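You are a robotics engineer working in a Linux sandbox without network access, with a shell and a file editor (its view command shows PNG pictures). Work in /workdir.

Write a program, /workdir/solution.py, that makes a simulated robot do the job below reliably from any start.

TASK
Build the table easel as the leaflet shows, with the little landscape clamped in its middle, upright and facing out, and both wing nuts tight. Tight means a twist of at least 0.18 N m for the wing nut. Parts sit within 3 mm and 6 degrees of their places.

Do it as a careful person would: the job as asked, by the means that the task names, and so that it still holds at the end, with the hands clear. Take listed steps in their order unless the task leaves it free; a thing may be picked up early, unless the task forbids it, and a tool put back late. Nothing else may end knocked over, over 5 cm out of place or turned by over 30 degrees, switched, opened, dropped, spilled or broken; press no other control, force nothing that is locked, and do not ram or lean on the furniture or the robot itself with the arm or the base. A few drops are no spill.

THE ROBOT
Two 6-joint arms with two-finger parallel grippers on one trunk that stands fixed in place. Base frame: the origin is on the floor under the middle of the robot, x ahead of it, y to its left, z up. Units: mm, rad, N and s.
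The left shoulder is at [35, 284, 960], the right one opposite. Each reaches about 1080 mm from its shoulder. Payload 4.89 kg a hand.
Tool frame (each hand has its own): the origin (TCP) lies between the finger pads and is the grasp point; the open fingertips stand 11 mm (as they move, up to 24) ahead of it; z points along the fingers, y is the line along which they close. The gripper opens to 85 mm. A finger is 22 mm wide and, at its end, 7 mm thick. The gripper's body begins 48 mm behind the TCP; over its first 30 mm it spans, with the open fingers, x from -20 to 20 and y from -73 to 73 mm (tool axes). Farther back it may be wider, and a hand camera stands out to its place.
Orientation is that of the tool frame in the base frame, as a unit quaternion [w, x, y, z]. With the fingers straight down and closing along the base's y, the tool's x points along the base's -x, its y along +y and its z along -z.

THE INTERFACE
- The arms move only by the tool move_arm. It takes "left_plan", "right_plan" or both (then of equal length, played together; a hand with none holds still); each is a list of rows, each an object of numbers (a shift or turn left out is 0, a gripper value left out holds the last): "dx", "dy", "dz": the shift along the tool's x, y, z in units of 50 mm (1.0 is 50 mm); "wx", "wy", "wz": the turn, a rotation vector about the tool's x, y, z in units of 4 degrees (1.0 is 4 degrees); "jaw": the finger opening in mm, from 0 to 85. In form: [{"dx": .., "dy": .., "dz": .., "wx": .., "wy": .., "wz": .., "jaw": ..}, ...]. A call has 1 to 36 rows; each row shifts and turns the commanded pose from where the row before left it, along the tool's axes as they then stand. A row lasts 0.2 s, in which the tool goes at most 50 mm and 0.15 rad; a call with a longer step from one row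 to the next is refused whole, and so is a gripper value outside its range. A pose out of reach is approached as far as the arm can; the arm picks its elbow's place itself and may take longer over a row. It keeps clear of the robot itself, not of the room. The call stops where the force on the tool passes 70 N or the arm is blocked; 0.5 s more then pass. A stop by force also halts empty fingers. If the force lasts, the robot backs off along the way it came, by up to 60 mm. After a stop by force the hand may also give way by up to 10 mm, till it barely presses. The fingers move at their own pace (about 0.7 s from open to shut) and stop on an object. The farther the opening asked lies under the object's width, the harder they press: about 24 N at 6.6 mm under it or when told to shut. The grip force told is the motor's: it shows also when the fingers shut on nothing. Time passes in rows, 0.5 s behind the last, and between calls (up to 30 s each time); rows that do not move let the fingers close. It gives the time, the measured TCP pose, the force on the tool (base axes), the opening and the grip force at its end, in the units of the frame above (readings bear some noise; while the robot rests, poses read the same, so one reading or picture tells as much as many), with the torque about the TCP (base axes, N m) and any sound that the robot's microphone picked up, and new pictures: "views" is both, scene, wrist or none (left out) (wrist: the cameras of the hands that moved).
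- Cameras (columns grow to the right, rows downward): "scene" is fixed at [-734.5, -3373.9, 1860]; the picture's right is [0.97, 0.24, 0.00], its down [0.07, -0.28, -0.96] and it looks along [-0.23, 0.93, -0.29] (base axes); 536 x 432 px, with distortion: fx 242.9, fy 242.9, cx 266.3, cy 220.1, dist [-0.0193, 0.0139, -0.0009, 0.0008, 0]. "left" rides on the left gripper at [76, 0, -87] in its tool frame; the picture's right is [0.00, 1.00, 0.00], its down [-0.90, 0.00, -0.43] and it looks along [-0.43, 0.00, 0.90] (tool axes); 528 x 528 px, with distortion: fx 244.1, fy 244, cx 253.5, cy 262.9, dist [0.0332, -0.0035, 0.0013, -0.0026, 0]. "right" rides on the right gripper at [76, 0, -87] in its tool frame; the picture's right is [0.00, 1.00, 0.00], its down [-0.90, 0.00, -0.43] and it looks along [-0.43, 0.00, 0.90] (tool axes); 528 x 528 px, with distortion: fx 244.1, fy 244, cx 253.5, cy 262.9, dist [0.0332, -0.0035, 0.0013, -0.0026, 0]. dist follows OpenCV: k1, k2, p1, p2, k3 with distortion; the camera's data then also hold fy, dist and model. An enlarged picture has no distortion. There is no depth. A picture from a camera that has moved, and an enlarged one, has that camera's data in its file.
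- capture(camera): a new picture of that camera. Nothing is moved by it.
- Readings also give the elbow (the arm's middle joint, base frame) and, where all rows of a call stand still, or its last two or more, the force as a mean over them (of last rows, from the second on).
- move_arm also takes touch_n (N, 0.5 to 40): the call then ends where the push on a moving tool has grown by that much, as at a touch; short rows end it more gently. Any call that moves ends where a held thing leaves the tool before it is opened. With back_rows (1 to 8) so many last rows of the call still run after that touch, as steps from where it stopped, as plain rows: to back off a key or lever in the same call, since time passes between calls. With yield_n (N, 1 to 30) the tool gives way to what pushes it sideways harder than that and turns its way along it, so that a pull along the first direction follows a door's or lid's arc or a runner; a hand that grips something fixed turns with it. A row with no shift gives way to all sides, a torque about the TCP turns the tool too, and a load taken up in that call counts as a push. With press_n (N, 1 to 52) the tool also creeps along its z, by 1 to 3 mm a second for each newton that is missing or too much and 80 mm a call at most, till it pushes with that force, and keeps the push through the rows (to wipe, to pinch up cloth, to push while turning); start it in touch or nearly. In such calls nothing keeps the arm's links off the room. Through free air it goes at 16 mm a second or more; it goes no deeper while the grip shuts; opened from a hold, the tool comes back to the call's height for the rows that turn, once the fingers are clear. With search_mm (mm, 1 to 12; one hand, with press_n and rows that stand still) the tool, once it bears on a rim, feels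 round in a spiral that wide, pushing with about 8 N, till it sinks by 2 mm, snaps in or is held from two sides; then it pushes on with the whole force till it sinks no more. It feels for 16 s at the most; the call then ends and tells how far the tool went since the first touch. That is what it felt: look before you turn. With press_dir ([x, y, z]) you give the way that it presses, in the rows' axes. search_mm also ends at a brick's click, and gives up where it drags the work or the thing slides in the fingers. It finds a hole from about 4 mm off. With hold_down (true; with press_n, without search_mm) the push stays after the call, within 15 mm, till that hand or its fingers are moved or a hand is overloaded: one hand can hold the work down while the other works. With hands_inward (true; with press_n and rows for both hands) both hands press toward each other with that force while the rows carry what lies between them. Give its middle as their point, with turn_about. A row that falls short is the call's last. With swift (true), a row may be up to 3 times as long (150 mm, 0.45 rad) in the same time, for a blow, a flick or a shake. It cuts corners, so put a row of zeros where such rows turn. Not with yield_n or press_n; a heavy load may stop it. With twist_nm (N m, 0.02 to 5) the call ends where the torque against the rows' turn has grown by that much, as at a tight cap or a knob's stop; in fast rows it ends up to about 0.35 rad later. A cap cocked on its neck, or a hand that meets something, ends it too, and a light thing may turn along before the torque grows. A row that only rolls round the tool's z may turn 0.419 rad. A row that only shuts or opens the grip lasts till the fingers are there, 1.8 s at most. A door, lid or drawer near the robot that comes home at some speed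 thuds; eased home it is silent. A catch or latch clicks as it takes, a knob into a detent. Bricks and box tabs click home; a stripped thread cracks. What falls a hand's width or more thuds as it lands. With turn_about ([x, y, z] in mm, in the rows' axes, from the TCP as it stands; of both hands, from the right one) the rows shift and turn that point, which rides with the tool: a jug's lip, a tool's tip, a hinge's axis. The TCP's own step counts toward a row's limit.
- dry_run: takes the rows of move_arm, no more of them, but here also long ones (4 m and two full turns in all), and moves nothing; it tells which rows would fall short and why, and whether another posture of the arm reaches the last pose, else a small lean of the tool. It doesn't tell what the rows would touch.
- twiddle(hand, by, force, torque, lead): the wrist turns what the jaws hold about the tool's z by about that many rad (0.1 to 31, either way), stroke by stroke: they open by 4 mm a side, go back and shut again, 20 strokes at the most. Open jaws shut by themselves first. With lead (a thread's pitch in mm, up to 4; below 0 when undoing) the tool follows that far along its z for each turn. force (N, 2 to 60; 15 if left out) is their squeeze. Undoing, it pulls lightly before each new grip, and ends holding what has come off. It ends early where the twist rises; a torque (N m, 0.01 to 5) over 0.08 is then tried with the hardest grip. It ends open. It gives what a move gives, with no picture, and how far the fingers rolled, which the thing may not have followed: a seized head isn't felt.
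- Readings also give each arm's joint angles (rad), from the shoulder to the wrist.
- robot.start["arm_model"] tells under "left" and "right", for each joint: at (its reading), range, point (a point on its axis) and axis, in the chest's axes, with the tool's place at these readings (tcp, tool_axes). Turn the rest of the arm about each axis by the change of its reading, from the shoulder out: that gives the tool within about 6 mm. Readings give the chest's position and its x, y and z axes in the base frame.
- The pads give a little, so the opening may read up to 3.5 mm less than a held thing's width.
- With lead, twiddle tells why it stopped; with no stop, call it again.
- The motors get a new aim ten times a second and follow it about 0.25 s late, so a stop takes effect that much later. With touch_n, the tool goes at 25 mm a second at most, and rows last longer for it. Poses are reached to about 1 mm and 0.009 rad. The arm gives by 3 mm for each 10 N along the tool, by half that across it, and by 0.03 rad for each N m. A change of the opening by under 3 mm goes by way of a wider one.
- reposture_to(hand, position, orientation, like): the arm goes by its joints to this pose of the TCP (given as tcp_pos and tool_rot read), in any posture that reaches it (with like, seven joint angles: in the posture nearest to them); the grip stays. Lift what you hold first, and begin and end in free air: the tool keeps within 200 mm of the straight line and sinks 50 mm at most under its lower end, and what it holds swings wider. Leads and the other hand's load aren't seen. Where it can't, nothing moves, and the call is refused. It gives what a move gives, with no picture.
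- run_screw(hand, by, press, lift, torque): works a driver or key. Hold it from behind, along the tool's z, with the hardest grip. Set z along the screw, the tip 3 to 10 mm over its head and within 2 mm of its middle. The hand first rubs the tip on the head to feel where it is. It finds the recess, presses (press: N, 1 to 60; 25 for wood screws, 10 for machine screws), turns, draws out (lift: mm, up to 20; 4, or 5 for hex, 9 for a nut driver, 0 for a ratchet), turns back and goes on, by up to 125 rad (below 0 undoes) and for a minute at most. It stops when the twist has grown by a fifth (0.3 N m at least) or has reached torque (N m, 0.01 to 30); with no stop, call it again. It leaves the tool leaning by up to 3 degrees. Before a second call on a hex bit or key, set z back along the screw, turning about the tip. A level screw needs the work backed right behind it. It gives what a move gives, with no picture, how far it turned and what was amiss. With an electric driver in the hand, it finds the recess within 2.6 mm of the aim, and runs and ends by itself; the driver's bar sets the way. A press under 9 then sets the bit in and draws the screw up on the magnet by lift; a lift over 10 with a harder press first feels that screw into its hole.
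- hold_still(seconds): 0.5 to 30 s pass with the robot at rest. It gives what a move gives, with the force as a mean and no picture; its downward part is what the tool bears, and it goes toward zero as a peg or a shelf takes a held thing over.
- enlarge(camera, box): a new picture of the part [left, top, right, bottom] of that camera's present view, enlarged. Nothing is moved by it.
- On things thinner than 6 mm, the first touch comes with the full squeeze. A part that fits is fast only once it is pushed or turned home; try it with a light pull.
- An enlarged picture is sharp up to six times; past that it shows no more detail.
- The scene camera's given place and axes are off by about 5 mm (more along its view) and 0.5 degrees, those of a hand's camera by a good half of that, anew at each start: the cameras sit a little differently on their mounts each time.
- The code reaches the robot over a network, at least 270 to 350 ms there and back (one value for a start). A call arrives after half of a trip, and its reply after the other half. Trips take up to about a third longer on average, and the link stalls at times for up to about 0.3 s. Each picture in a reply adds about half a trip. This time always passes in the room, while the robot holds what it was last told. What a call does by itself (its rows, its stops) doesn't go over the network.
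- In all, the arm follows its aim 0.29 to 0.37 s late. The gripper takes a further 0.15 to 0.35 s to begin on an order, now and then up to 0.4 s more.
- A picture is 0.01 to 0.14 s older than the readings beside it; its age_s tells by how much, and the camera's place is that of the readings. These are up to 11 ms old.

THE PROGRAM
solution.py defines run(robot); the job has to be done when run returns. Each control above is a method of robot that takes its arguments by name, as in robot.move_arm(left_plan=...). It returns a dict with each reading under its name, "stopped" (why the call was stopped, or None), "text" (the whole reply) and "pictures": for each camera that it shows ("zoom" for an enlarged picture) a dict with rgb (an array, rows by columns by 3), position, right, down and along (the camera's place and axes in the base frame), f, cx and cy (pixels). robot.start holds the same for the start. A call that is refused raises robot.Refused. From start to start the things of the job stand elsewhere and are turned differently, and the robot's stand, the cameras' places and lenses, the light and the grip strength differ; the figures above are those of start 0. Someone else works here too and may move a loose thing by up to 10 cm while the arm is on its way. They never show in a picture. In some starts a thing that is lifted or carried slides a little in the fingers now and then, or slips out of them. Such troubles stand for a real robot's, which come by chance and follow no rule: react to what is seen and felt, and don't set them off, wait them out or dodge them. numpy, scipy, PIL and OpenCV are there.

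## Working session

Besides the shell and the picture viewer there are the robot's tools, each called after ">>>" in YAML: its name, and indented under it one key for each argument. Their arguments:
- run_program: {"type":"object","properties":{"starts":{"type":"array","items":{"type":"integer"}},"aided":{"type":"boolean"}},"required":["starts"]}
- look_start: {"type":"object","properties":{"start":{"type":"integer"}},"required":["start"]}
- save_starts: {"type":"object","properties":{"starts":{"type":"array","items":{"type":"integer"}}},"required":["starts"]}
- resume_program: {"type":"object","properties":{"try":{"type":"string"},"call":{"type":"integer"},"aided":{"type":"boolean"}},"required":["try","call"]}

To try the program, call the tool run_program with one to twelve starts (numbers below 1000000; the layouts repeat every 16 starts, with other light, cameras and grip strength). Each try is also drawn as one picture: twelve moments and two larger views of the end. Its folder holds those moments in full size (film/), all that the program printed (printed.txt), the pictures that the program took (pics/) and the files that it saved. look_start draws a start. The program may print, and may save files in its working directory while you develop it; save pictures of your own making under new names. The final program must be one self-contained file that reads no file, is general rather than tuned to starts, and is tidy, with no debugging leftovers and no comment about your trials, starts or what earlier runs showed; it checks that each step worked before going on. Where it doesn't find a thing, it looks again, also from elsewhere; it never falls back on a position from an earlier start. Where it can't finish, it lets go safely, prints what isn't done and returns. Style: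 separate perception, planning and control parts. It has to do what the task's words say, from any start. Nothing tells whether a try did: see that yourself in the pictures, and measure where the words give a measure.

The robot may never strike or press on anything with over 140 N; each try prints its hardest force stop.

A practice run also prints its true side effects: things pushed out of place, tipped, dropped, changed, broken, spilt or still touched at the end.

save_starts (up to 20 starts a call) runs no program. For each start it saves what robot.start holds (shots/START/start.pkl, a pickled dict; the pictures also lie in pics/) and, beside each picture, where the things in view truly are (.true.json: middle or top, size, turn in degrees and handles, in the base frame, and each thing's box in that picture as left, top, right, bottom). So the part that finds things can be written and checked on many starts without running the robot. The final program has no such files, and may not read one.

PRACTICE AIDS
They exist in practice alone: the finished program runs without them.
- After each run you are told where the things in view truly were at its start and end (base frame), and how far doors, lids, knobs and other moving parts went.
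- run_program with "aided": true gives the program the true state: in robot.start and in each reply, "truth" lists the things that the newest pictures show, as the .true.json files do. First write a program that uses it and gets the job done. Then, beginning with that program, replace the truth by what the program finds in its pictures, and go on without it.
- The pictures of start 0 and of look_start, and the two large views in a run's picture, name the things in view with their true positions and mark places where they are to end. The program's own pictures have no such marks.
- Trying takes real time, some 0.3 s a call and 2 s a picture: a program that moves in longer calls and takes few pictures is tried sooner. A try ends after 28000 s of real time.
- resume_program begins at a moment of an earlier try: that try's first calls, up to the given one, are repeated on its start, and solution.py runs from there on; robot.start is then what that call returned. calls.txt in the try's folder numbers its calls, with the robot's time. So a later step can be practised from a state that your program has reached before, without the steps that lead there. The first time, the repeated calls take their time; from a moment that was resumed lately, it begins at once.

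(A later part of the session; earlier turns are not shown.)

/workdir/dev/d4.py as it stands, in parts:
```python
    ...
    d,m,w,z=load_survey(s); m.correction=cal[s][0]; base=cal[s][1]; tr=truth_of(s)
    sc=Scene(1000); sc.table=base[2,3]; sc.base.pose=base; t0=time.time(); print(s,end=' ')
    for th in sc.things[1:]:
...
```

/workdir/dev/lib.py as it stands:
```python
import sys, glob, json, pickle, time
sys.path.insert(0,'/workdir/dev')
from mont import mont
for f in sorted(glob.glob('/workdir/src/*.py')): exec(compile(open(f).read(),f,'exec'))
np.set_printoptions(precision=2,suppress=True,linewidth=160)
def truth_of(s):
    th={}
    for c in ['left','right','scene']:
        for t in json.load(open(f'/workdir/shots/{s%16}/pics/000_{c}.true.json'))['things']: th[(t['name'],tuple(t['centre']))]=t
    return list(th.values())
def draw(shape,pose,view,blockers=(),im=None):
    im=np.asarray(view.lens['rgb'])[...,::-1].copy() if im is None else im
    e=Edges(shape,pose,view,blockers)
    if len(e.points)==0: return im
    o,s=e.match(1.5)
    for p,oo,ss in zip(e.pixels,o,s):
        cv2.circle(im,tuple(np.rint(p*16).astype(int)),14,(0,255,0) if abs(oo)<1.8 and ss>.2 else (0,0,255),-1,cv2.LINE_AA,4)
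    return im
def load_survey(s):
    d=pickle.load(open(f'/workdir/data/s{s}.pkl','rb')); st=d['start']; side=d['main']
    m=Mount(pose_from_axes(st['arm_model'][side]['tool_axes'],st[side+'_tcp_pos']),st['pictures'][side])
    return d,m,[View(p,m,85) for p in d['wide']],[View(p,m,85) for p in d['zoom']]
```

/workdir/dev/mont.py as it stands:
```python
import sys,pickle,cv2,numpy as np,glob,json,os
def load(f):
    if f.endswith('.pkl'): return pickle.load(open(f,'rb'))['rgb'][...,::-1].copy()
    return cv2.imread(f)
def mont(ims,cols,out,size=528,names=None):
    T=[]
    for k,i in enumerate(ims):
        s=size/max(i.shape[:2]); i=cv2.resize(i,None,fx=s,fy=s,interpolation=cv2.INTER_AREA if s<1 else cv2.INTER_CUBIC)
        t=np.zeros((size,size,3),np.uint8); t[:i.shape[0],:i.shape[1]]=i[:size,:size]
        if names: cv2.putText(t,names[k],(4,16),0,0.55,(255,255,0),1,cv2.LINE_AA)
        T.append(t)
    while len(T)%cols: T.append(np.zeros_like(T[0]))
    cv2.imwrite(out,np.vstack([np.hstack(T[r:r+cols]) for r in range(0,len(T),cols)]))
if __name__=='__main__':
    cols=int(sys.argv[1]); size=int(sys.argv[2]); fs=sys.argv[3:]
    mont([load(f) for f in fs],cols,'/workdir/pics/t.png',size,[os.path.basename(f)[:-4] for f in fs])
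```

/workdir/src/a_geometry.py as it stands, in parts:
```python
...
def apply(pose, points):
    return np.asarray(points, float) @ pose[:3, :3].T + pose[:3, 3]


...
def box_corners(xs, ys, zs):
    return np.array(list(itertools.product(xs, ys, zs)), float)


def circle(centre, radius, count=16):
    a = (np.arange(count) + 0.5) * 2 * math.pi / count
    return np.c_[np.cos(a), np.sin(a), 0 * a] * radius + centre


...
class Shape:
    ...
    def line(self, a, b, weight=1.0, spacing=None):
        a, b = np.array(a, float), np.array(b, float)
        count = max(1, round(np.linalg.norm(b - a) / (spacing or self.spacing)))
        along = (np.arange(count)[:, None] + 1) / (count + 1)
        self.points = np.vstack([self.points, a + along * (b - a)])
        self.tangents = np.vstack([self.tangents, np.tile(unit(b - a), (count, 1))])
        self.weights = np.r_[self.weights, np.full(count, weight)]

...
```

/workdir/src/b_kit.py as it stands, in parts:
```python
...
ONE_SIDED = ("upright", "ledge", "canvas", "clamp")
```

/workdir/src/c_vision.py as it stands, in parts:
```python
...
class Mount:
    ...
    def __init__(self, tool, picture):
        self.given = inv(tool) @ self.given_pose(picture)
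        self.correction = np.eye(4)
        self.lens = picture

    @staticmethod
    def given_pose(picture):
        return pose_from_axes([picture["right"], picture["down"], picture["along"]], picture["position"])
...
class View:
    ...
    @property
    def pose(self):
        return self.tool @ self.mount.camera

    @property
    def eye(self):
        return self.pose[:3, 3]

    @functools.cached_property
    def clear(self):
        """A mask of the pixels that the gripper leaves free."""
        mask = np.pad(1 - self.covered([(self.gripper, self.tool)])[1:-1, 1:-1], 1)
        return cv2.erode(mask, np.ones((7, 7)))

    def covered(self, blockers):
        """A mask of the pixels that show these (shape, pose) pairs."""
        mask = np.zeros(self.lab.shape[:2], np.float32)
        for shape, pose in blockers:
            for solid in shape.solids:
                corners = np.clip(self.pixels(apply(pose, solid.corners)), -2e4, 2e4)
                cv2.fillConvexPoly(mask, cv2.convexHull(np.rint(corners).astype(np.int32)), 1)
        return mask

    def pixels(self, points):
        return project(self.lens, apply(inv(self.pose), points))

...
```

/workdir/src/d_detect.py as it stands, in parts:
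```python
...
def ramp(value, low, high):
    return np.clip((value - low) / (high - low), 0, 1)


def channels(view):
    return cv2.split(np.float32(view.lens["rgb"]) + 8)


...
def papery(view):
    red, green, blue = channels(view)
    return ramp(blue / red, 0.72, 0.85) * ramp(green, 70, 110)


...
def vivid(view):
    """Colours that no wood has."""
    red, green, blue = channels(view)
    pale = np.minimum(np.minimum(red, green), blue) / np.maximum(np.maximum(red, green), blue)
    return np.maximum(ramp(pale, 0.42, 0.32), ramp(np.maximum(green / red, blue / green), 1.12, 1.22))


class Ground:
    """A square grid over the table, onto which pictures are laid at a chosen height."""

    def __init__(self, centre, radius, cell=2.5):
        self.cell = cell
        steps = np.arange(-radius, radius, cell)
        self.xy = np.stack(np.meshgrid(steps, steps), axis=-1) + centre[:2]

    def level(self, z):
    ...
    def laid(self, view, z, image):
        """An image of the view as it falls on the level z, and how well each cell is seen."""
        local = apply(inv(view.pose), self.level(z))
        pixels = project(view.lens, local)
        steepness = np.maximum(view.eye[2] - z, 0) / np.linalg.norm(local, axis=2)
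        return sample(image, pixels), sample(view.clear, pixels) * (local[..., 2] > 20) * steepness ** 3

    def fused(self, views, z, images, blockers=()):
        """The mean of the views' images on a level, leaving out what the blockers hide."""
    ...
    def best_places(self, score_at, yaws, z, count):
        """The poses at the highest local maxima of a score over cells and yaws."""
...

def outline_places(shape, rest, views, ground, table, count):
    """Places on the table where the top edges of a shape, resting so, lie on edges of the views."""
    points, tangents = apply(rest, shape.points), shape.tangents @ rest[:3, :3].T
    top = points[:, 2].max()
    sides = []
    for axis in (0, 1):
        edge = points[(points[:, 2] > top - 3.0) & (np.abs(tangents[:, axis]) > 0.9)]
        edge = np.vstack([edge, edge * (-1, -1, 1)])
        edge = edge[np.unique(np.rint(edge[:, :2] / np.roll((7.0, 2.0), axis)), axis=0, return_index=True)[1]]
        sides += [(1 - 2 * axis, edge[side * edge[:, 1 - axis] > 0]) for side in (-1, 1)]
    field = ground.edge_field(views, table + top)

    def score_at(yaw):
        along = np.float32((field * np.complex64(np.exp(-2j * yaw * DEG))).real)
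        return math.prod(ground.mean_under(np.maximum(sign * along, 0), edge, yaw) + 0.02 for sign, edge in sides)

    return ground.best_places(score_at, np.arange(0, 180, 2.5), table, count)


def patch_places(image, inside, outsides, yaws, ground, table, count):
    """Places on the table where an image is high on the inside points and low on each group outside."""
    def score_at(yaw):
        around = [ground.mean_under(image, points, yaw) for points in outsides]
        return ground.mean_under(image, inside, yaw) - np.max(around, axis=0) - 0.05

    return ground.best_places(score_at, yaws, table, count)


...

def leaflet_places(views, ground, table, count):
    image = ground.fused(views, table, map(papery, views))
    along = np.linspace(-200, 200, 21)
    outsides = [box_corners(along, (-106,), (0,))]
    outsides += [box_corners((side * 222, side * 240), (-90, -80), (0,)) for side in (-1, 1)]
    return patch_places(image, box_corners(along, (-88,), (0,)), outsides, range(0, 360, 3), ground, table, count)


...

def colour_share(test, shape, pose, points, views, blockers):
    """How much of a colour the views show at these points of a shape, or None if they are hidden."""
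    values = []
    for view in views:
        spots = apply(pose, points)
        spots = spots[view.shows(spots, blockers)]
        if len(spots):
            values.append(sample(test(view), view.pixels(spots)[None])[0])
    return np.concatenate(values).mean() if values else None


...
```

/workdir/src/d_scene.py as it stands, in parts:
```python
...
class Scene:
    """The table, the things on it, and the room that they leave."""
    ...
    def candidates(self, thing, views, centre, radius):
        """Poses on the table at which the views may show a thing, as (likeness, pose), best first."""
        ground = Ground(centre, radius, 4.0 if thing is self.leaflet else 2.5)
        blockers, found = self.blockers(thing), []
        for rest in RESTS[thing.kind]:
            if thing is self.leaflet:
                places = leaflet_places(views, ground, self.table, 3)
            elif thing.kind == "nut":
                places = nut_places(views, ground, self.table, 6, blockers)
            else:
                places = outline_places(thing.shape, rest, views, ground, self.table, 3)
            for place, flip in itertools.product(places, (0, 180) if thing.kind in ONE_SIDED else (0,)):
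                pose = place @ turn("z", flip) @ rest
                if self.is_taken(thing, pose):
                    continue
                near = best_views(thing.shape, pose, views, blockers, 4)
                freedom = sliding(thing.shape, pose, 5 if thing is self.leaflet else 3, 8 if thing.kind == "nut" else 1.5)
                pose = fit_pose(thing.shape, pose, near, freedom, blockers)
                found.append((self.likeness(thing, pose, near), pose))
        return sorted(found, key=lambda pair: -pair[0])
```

View /workdir/pics/t0.png

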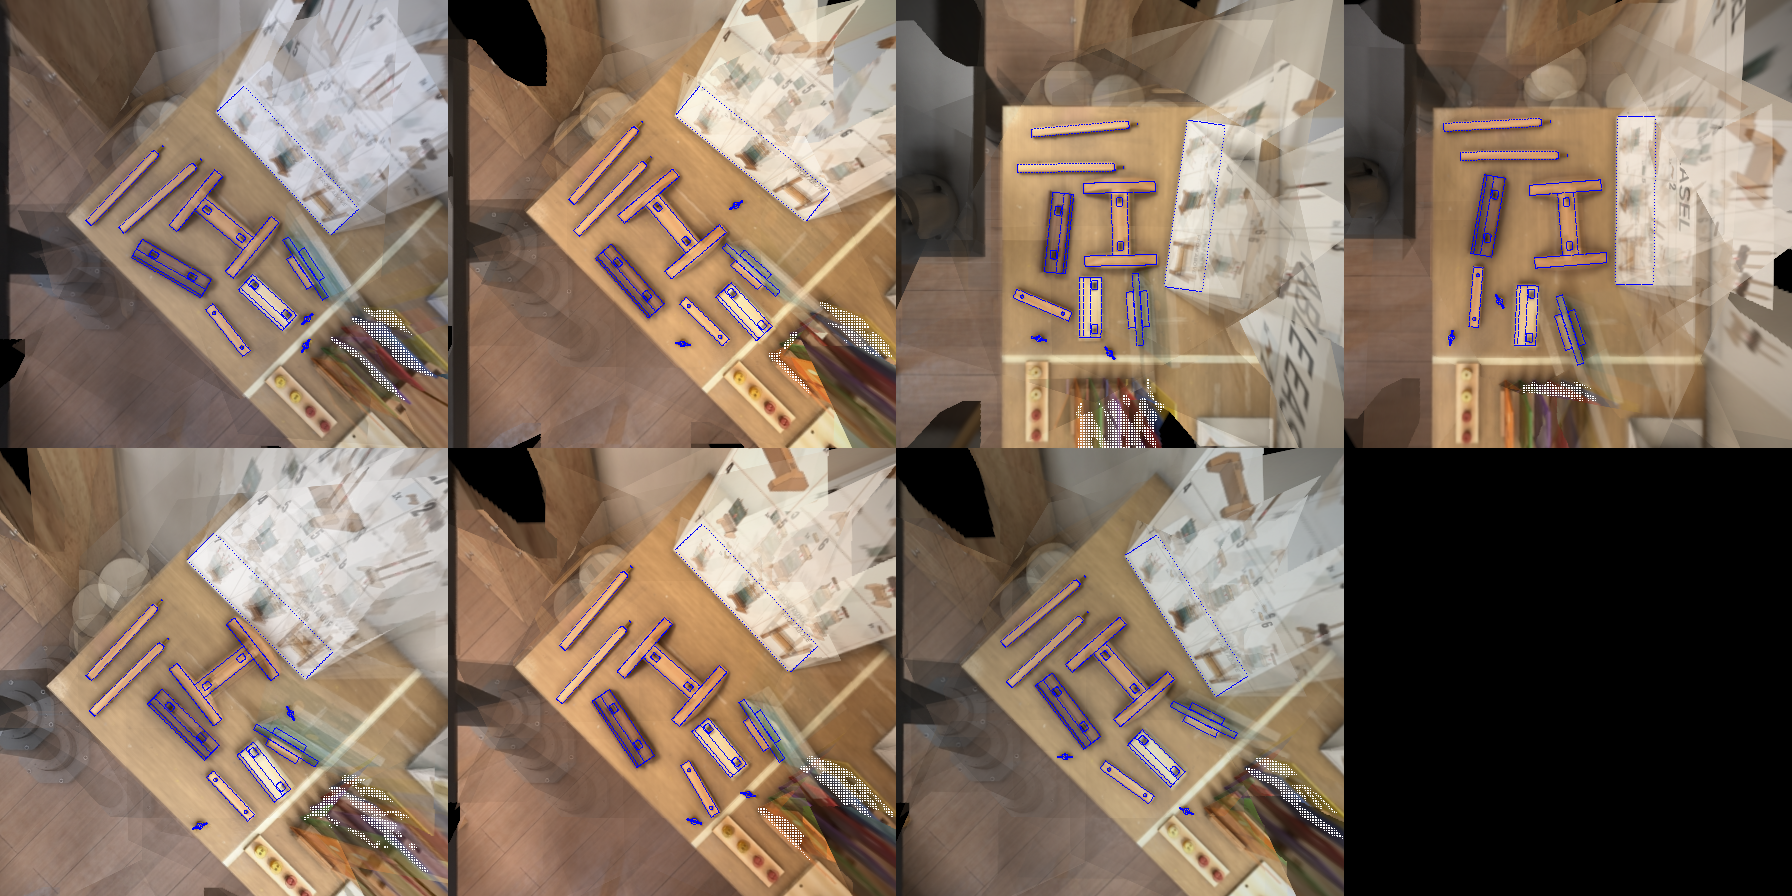

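```bash
cd /workdir && python3 - <<'EOF'
exec(open('/workdir/dev/lib.py').read())
ims=[]
for s,i in ((6,3),(3,0),(12,3),(5,3)):
    d,m,w,z=load_survey(s); v=w[i]
    g=lambda a: cv2.cvtColor(np.uint8(255*a),cv2.COLOR_GRAY2BGR)
    ims+=[v.lens['rgb'][...,::-1],g(vivid(v)),g(papery(v))]
mont(ims,6,'/workdir/pics/t.png',330)
EOF
```

```text
(no output)
```

View /workdir/pics/t.png

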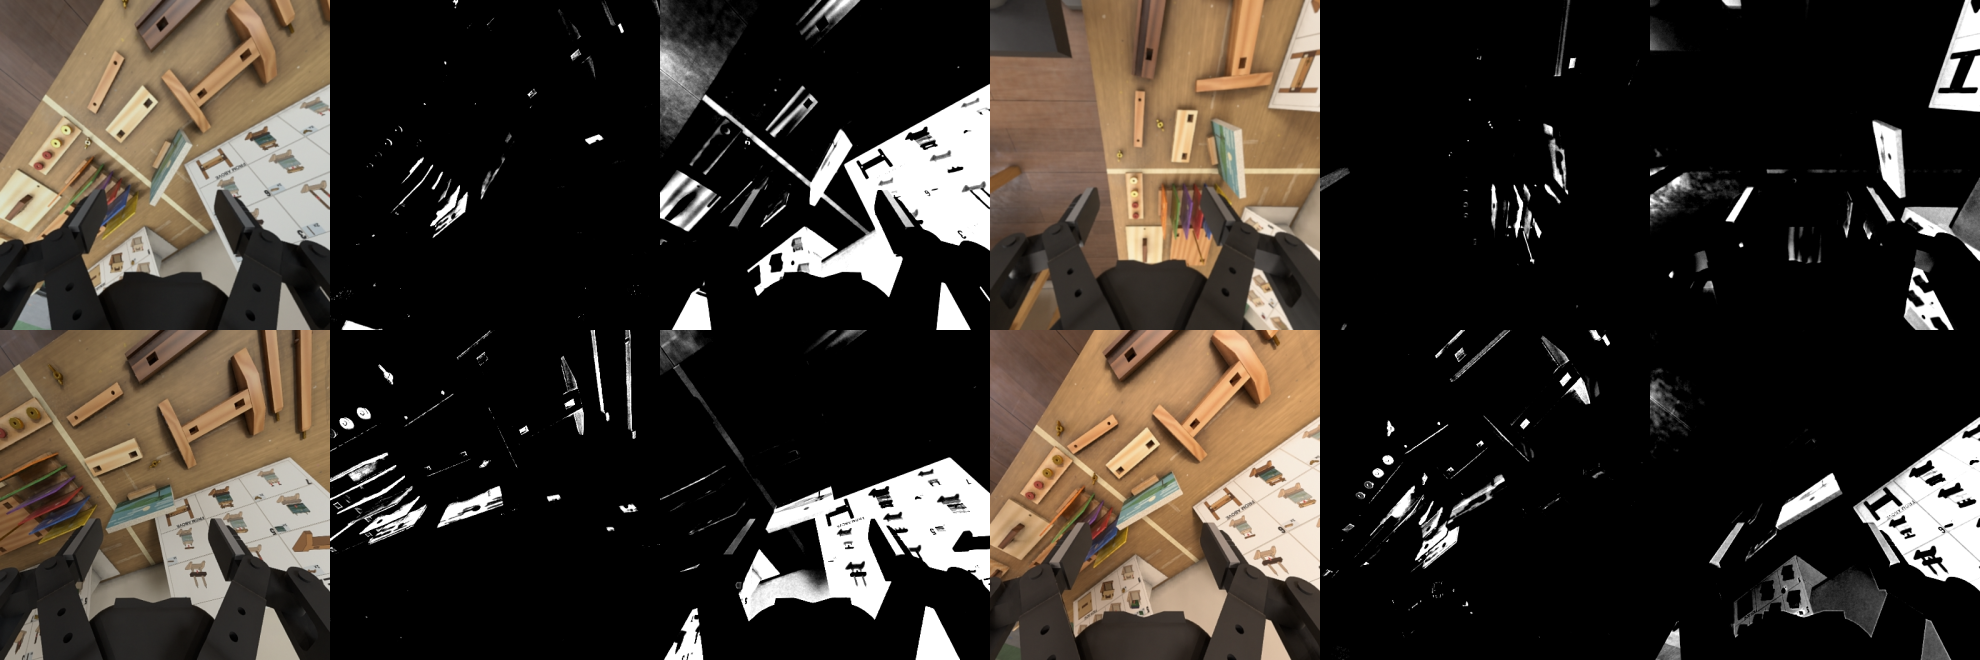

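```bash
cd /workdir && python3 - <<'EOF'
exec(open('/workdir/dev/lib.py').read())
cal=pickle.load(open('/workdir/data/cal.pkl','rb'))
ims=[]
for s in (0,3,4,5,6,9,11,12):
    d,m,w,z=load_survey(s); m.correction=cal[s][0]; base=cal[s][1]
    g=Ground(base[:3,3],200,5.)
    im=np.full((480,480,3),30,np.uint8); meds=[]
    for v in w:
        rgb=cv2.blur(np.float32(v.lens['rgb']),(2,2))+8
        L,wt=g.laid(v,720,rgb)
        if (wt>0.1).sum()<300: continue
        L=L[wt>0.1]; meds.append(np.median(np.c_[np.log(L[:,[0,2]]/L[:,1:2]),L[:,1]],axis=0))
    meds=np.array(meds); med=np.median(meds,axis=0); print(s,med,meds.std(0))
    for v in w:
        rgb=cv2.blur(np.float32(v.lens['rgb']),(2,2))+8
        px=rgb[v.clear>0]; px=px[px.max(1)>50]; uv=np.log(px[:,[0,2]]/px[:,1:2])-med[:2]
        ij=np.clip(np.int32(uv*200+240),0,479); im[479-ij[:,1],ij[:,0]]=np.clip(px[:,::-1]-8,0,255)
    for k in range(0,480,40): cv2.line(im,(k,0),(k,6),(255,255,255)); cv2.line(im,(0,k),(6,k),(255,255,255))
    cv2.line(im,(240,0),(240,480),(128,128,128)); cv2.line(im,(0,240),(480,240),(128,128,128))
    ims.append(im)
mont(ims,4,'/workdir/pics/t.png',480)
EOF
```

```text
0 [  0.17  -0.21 140.56] [ 0.01  0.02 12.85]
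3 [  0.24  -0.34 137.12] [0.01 0.03 4.54]
4 [  0.18  -0.27 153.67] [ 0.01  0.02 12.35]
5 [  0.28  -0.38 153.55] [ 0.01  0.03 16.  ]
6 [  0.16  -0.27 143.51] [ 0.01  0.02 17.18]
9 [  0.21  -0.31 136.07] [ 0.01  0.02 12.1 ]
11 [  0.19  -0.25 145.56] [ 0.01  0.03 10.96]
12 [  0.21  -0.33 121.25] [ 0.02  0.03 11.72]
```

View /workdir/pics/t.png

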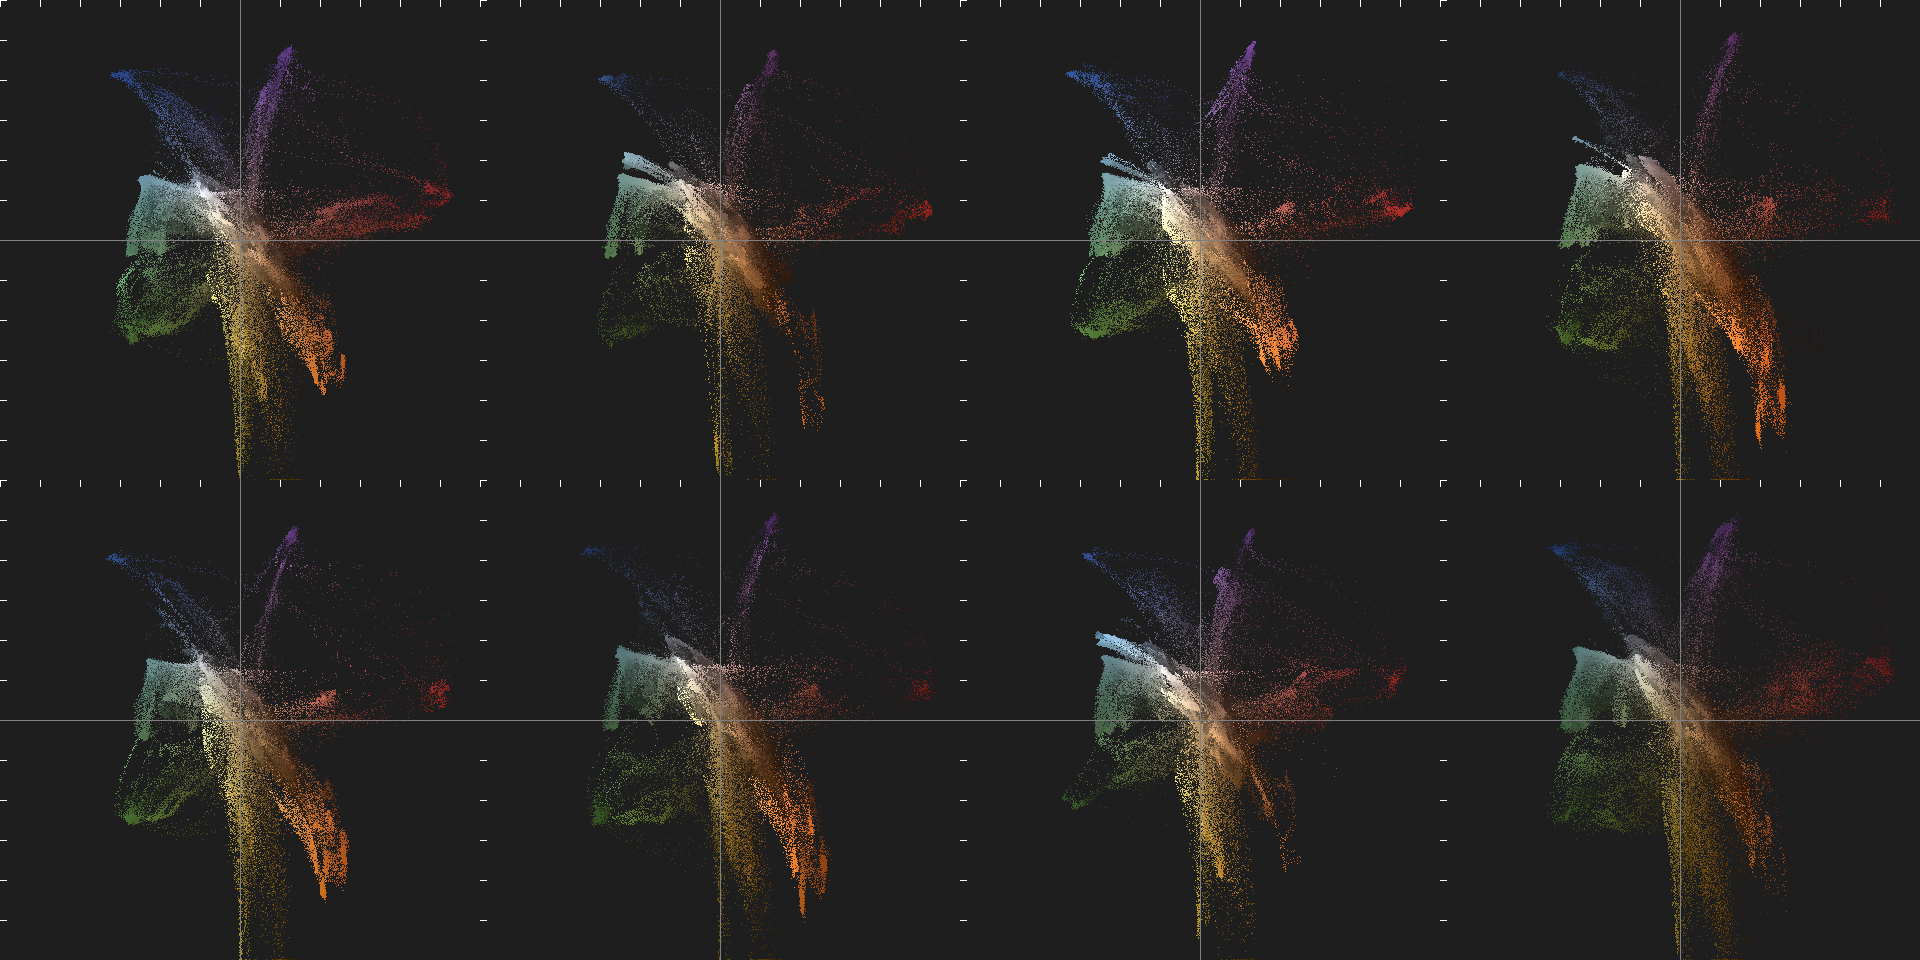

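```bash
cd /workdir && python3 - <<'EOF'
p='/workdir/src/d_detect.py'; s=open(p).read()
old=s[s.index('def channels'):s.index('class Ground')]
s=s.replace(old,'''def hues(view):
    """How much redder and how much bluer than the table each pixel is, as logarithms."""
    return cv2.split(view.chroma - view.mount.table_colour)


def brassy(view):
    red, blue = hues(view)
    return ramp(blue + 1.5 * np.maximum(red - 0.05, 0), -0.15, -0.5) * ramp(red, -0.3, -0.2)


def papery(view):
    red, blue = hues(view)
    return ramp(blue - red, 0.18, 0.32) * ramp(red, -0.45, -0.35) * ramp(view.lab[..., 0], 25, 40)


def painted(view):
    """The blues and greens of the landscape, which neither wood nor bare canvas has."""
    return ramp(hues(view)[0], -0.3, -0.42)


def vivid(view):
    """Colours far from the line on which those of paper and of all woods lie."""
    red, blue = hues(view)
    along = np.clip(0.6 * red - 0.8 * blue, -0.35, 0.25)
    return ramp(np.hypot(red - 0.6 * along, blue + 0.8 * along), 0.15, 0.3)


''')
old=s[s.index('def leaflet_places'):s.index('def colour_share')]
s=s.replace(old,'''def leaflet_places(views, ground, table, count, blockers):
    image = ground.fused(views, table, map(papery, views), blockers)
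    along = np.linspace(-200, 200, 21)
    outsides = [box_corners(along, (-106,), (0,))]
    outsides += [box_corners((side * 222, side * 240), (-90, -80), (0,)) for side in (-1, 1)]
    return patch_places(image, box_corners(along, (-88,), (0,)), outsides, range(0, 360, 3), ground, table, count)


def table_colour(views, centre, table):
    """The commonest chroma on the table around a point."""
    laid = [Ground(centre, 200, 5.0).laid(view, table, view.chroma) for view in views]
    return np.median(np.vstack([chroma[weight > 0.05] for chroma, weight in laid]), axis=0)


def vivid_patches(views, ground, table, blockers):
    """Points of the table that large things of vivid colours stand on or hide: other people's things."""
    coloured = np.uint8(ground.fused(views, table + 20, map(vivid, views), blockers) > 0.4)
    coloured = cv2.morphologyEx(coloured, cv2.MORPH_OPEN, np.ones((1, 2))) & cv2.medianBlur(cv2.dilate(coloured, None), 3)
    labels, count = ndimage.label(cv2.dilate(coloured, np.ones((round(28 / ground.cell),) * 2)))
    mask = np.zeros_like(coloured)
    for label in range(1, count + 1):
        cells = np.argwhere((labels == label) & (coloured > 0))[:, ::-1]
        if len(cells) * ground.cell ** 2 > 2500:
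            cv2.fillConvexPoly(mask, cv2.convexHull(np.int32(cells)), 1)
    return ground.xy[mask > 0]


''')
s=s.replace('''def outline_places(shape, rest, views, ground, table, count):''','''def outline_places(shape, rest, yaws, views, ground, table, count):''')
s=s.replace('''        edge = np.vstack([edge, edge * (-1, -1, 1)])
''','')
s=s.replace("return ground.best_places(score_at, np.arange(0, 180, 2.5), table, count)","return ground.best_places(score_at, yaws, table, count)")
s=s.replace("    coloured = cv2.morphologyEx(coloured, cv2.MORPH_OPEN, np.ones((1, 2))) & cv2.medianBlur(cv2.dilate(coloured, None), 3)\n","")
open(p,'w').write(s)
p='/workdir/src/c_vision.py'; s=open(p).read()
s=s.replace('''        self.lens = picture

    @staticmethod''','''        self.lens = picture
        self.table_colour = None

    @staticmethod''')
s=s.replace('''    @functools.cached_property
    def clear(self):''','''    @functools.cached_property
    def chroma(self):
        logs = np.log(cv2.GaussianBlur(np.float32(self.lens["rgb"]), (0, 0), 0.6) + 8)
        return logs[..., ::2] - logs[..., 1:2]

    @functools.cached_property
    def clear(self):''')
open(p,'w').write(s)
p='/workdir/src/d_scene.py'; s=open(p).read()
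s=s.replace("leaflet_places(views, ground, self.table, 3)","leaflet_places(views, ground, self.table, 3, blockers)")
s=s.replace("places = outline_places(thing.shape, rest, views, ground, self.table, 3)","yaws = np.arange(0, 360 if thing.kind in ONE_SIDED else 180, 2.5)\n                places = outline_places(thing.shape, rest, yaws, views, ground, self.table, 3)")
open(p,'w').write(s)
p='/workdir/dev/d4.py'; s=open(p).read()
s=s.replace("sc=Scene(1000);","m.table_colour=table_colour(w,base[:3,3],720); sc=Scene(1000);")
open(p,'w').write(s)
EOF
export OMP_NUM_THREADS=1; python3 dev/d4.py 0 1 2 3 4 5 6 > /tmp/a.txt & python3 dev/d4.py 7 8 9 10 11 12 13 > /tmp/b.txt; wait; cat /tmp/a.txt /tmp/b.txt; python3 -c "
import cv2,numpy as np
cv2.imwrite('pics/t.png',cv2.resize(np.vstack([cv2.imread('pics/t0.png'),cv2.imread('pics/t7.png')]),None,fx=.9,fy=.9,interpolation=cv2.INTER_AREA))"
```

```text
0 can 0.90:1/-0 0.72:1/180 | lea 0.61:1/0 0.09:X | led 0.93:1/-0 0.55:1/180 | cla 0.86:1/0 0.60:1/180 | rai 0.93:1/180 0.45:X | upr 0.77:2/180 0.73:1/180 | upr 0.73:1/180 0.33:X | nut 0.79:2/-0 0.76:2/2 0.45:X | nut 0.76:2/2 0.45:X 0.38:X | 39
1 can 0.81:2/0 0.45:X | lea 0.55:3/-0 0.01:X | led 0.95:1/-0 0.64:1/180 | cla 0.93:1/0 0.73:1/180 | rai 0.92:1/180 0.45:X | upr 0.83:1/180 0.78:1/180 | upr 0.78:1/180 0.33:X | nut 0.85:1/-1 0.85:0/-1 0.47:X | nut 0.85:0/-1 0.47:X 0.46:X | 34
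2 can 0.90:0/-0 0.45:0/180 | lea 0.53:? 0.19:? | led 0.90:0/0 0.51:X | cla 0.87:1/-0 0.61:1/180 | rai 0.85:1/-1 0.47:X | upr 0.73:1/180 0.72:1/180 | upr 0.72:1/180 0.31:X | nut 0.72:0/-7 0.67:0/181 0.45:X | nut 0.67:0/181 0.45:X 0.42:X | 29
3 can 0.86:1/-0 0.43:1/180 | lea 0.21:? 0.00:? | led 0.91:0/0 0.61:X | cla 0.96:0/0 0.70:0/180 | rai 0.82:0/-0 0.58:X | upr 0.71:1/180 0.69:1/180 | upr 0.69:1/180 0.33:X | nut 0.78:1/-0 0.68:0/-15 0.34:X | nut 0.68:0/-15 0.34:X 0.33:X | 30
4 can 0.88:2/0 0.70:2/180 | lea 0.65:X 0.60:4/0 | led 0.97:2/-0 0.58:2/180 | cla 0.87:3/-1 0.61:2/179 | rai 0.91:2/180 | upr 0.81:2/180 0.76:2/180 | upr 0.76:2/180 0.33:X | nut 0.78:2/-1 0.77:3/6 | nut 0.77:3/6 | 27
5 can 0.89:0/0 0.71:0/180 | lea 0.54:4/0 0.04:X | led 0.74:1/0 0.59:7/180 | cla 0.96:1/-0 0.71:1/180 | rai 0.80:1/180 0.46:X | upr 0.81:1/180 0.76:2/180 | upr 0.76:2/180 0.34:X | nut 0.73:1/179 0.71:1/180 0.40:X | nut 0.71:1/180 0.40:X 0.40:X | 28
6 can 0.84:2/-0 0.42:2/180 | lea 0.57:? 0.02:? | led 0.95:1/-0 0.59:1/180 | cla 0.90:1/-0 0.70:1/179 | rai 0.96:1/0 0.47:X | upr 0.77:0/180 0.76:1/180 | upr 0.76:1/180 0.35:X | nut 0.81:1/1 0.78:2/180 0.20:X | nut 0.78:2/180 0.41:X 0.20:X | 29
7 can 0.82:1/0 0.66:1/180 | lea 0.65:? 0.18:? | led 0.87:1/-0 0.51:2/180 | cla 0.92:1/0 0.71:0/180 | rai 0.81:0/180 0.52:X | upr 0.77:1/180 0.70:1/180 | upr 0.70:1/180 0.29:X | nut 0.81:1/180 0.81:1/178 0.41:X | nut 0.81:1/178 0.41:X 0.40:X | 38
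8 can 0.90:0/0 0.45:0/180 | lea 0.50:? 0.15:? | led 0.90:1/-0 0.56:1/180 | cla 0.91:0/-0 0.63:0/179 | rai 0.95:0/179 0.51:X | upr 0.74:0/180 0.73:0/180 | upr 0.73:0/180 0.31:X | nut 0.85:1/-1 0.81:1/2 0.49:X | nut 0.81:1/2 0.49:X 0.45:X | 35
9 can 0.87:1/1 0.70:1/181 | lea 0.57:1/0 0.14:X | led 0.87:1/-0 0.50:2/180 | cla 0.87:1/0 0.65:1/180 | rai 0.88:1/180 0.40:X | upr 0.79:1/180 0.71:1/180 | upr 0.71:1/180 0.33:X | nut 0.76:2/-1 0.74:1/179 0.40:X | nut 0.74:1/179 0.40:X 0.39:X | 30
10 can 0.53:0/0 0.43:0/180 | lea 0.49:3/-0 0.04:X | led 0.89:2/-0 0.53:X | cla 0.84:0/-0 0.58:X | rai 0.87:2/180 0.59:X | upr 0.80:1/180 0.79:2/180 | upr 0.79:2/180 0.34:X | nut 0.83:1/181 0.79:3/0 0.45:X | nut 0.79:3/0 0.45:X 0.39:X | 31
11 can 0.89:0/-0 0.44:0/180 | lea 0.61:? 0.31:? | led 0.82:1/-1 0.50:X | cla 0.86:0/-0 0.61:1/180 | rai 0.90:1/180 0.49:X | upr 0.73:0/180 0.67:1/180 | upr 0.67:1/180 0.25:X | nut 0.78:1/-1 0.75:1/2 0.40:X | nut 0.75:1/2 0.40:X 0.32:X | 28
12 can 0.84:1/-0 0.67:1/180 | lea 0.53:3/0 0.43:X | led 0.92:0/0 0.53:0/180 | cla 0.95:0/-1 0.64:0/179 | rai 0.92:1/180 0.46:X | upr 0.79:0/180 0.78:0/180 | upr 0.78:0/180 0.32:X | nut 0.75:1/181 0.74:1/180 0.30:X | nut 0.74:1/180 0.37:X 0.30:X | 28
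13 can 0.85:1/0 0.43:1/180 | lea 0.61:3/-0 0.55:X | led 0.89:1/0 0.55:1/180 | cla 0.88:0/0 0.68:0/180 | rai 0.95:1/180 0.59:X | upr 0.79:1/180 0.78:1/180 | upr 0.78:1/180 0.34:X | nut 0.87:1/179 0.78:1/176 0.51:X | nut 0.78:1/176 0.51:X 0.48:X | 29
```

View /workdir/pics/t.png

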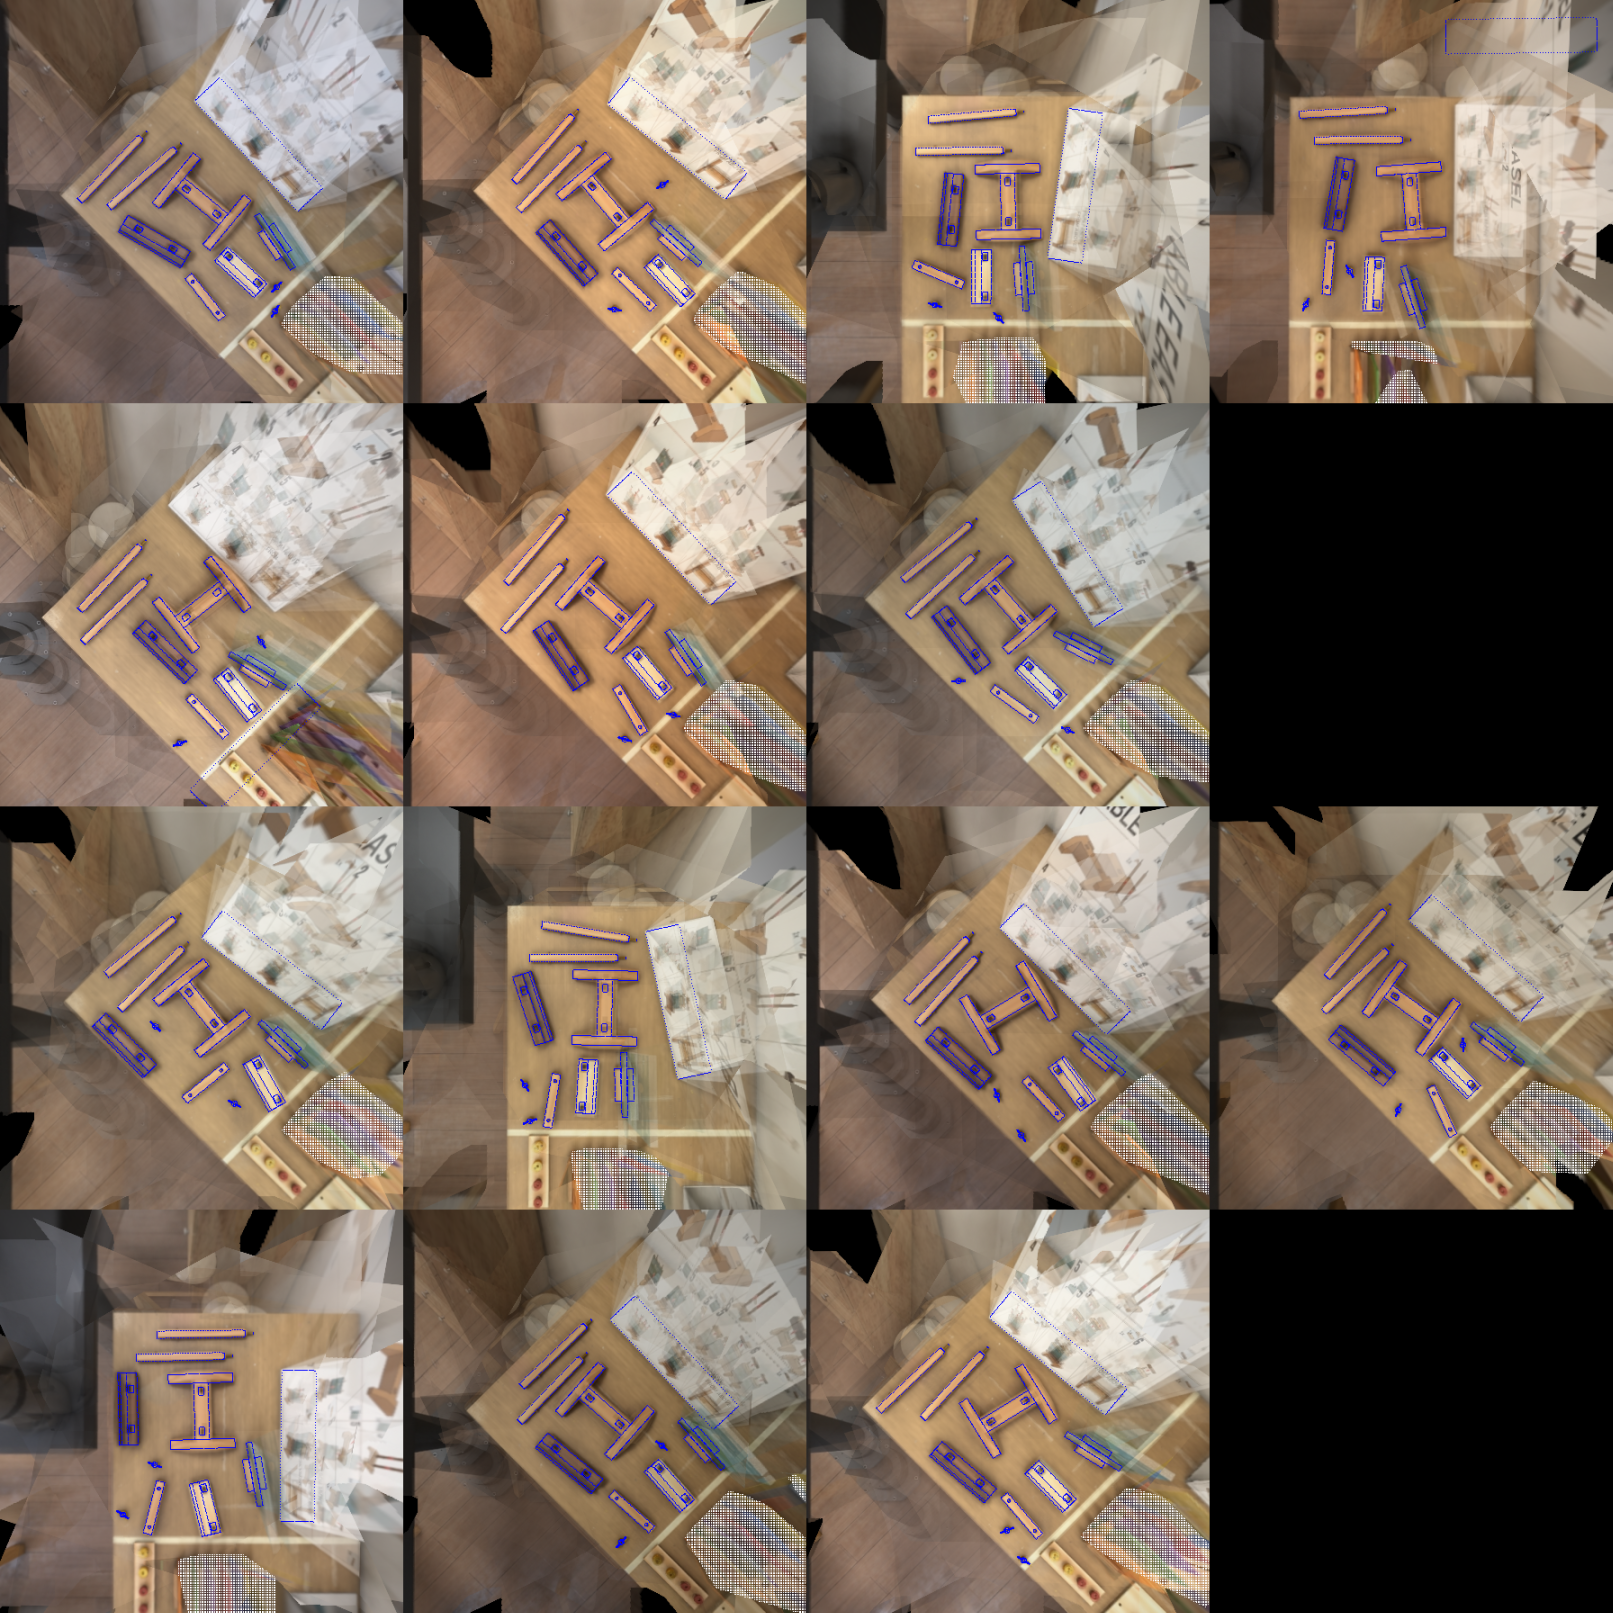

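```bash
cd /workdir && python3 - <<'EOF'
exec(open('/workdir/dev/lib.py').read())
st=pickle.load(open('shots/0/start.pkl','rb'))
print(st['arm_model']['right']['range'],st['arm_model']['left']['range'])
print([k for k in st])
d,m,w,z=load_survey(4); v=w[1]
im=v.lens['rgb'][...,::-1].copy(); im=np.uint8(255*(im/255.)**0.5)
K=5; x0,y0=60,290
c=cv2.resize(im[y0:y0+130,x0:x0+150],None,fx=K,fy=K,interpolation=cv2.INTER_CUBIC)
m.correction=pickle.load(open('data/cal.pkl','rb'))[4][0]
c2=c.copy()
for side in (-1,1):
  for y in (0,7,14,21):
    for zz in range(11,-45,-5):
        p=v.pixels(apply(v.tool,[[11,side*(42.5+y),zz]]))[0]
        cv2.circle(c2,tuple(np.int32((p-(x0,y0)+.5)*K)),2,(0,0,255) if zz%10==1 else (0,255,0),-1)
cv2.imwrite('pics/t.png',np.hstack([c,c2]))
EOF
```

```text
[[-2.96706, 2.96706], [-1.65806, 1.95477], [0.0, 0.0], [0.03491, 2.86234], [-1.15192, 4.76475], [-2.96706, 2.96706], [-3.05433, 3.05433]] [[-2.96706, 2.96706], [-1.65806, 1.95477], [0.0, 0.0], [0.03491, 2.86234], [-1.15192, 4.76475], [-2.96706, 2.96706], [-3.05433, 3.05433]]
['stopped', 'text', 't', 'left_tcp_pos', 'left_tool_rot', 'left_ft_force', 'left_ft_torque', 'left_finger_gap', 'left_grasp_force', 'left_joint angles', 'left_elbow', 'right_tcp_pos', 'right_tool_rot', 'right_ft_force', 'right_ft_torque', 'right_finger_gap', 'right_grasp_force', 'right_joint angles', 'right_elbow', 'chest position', 'chest axes', 'pictures', 'arm_model']
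```

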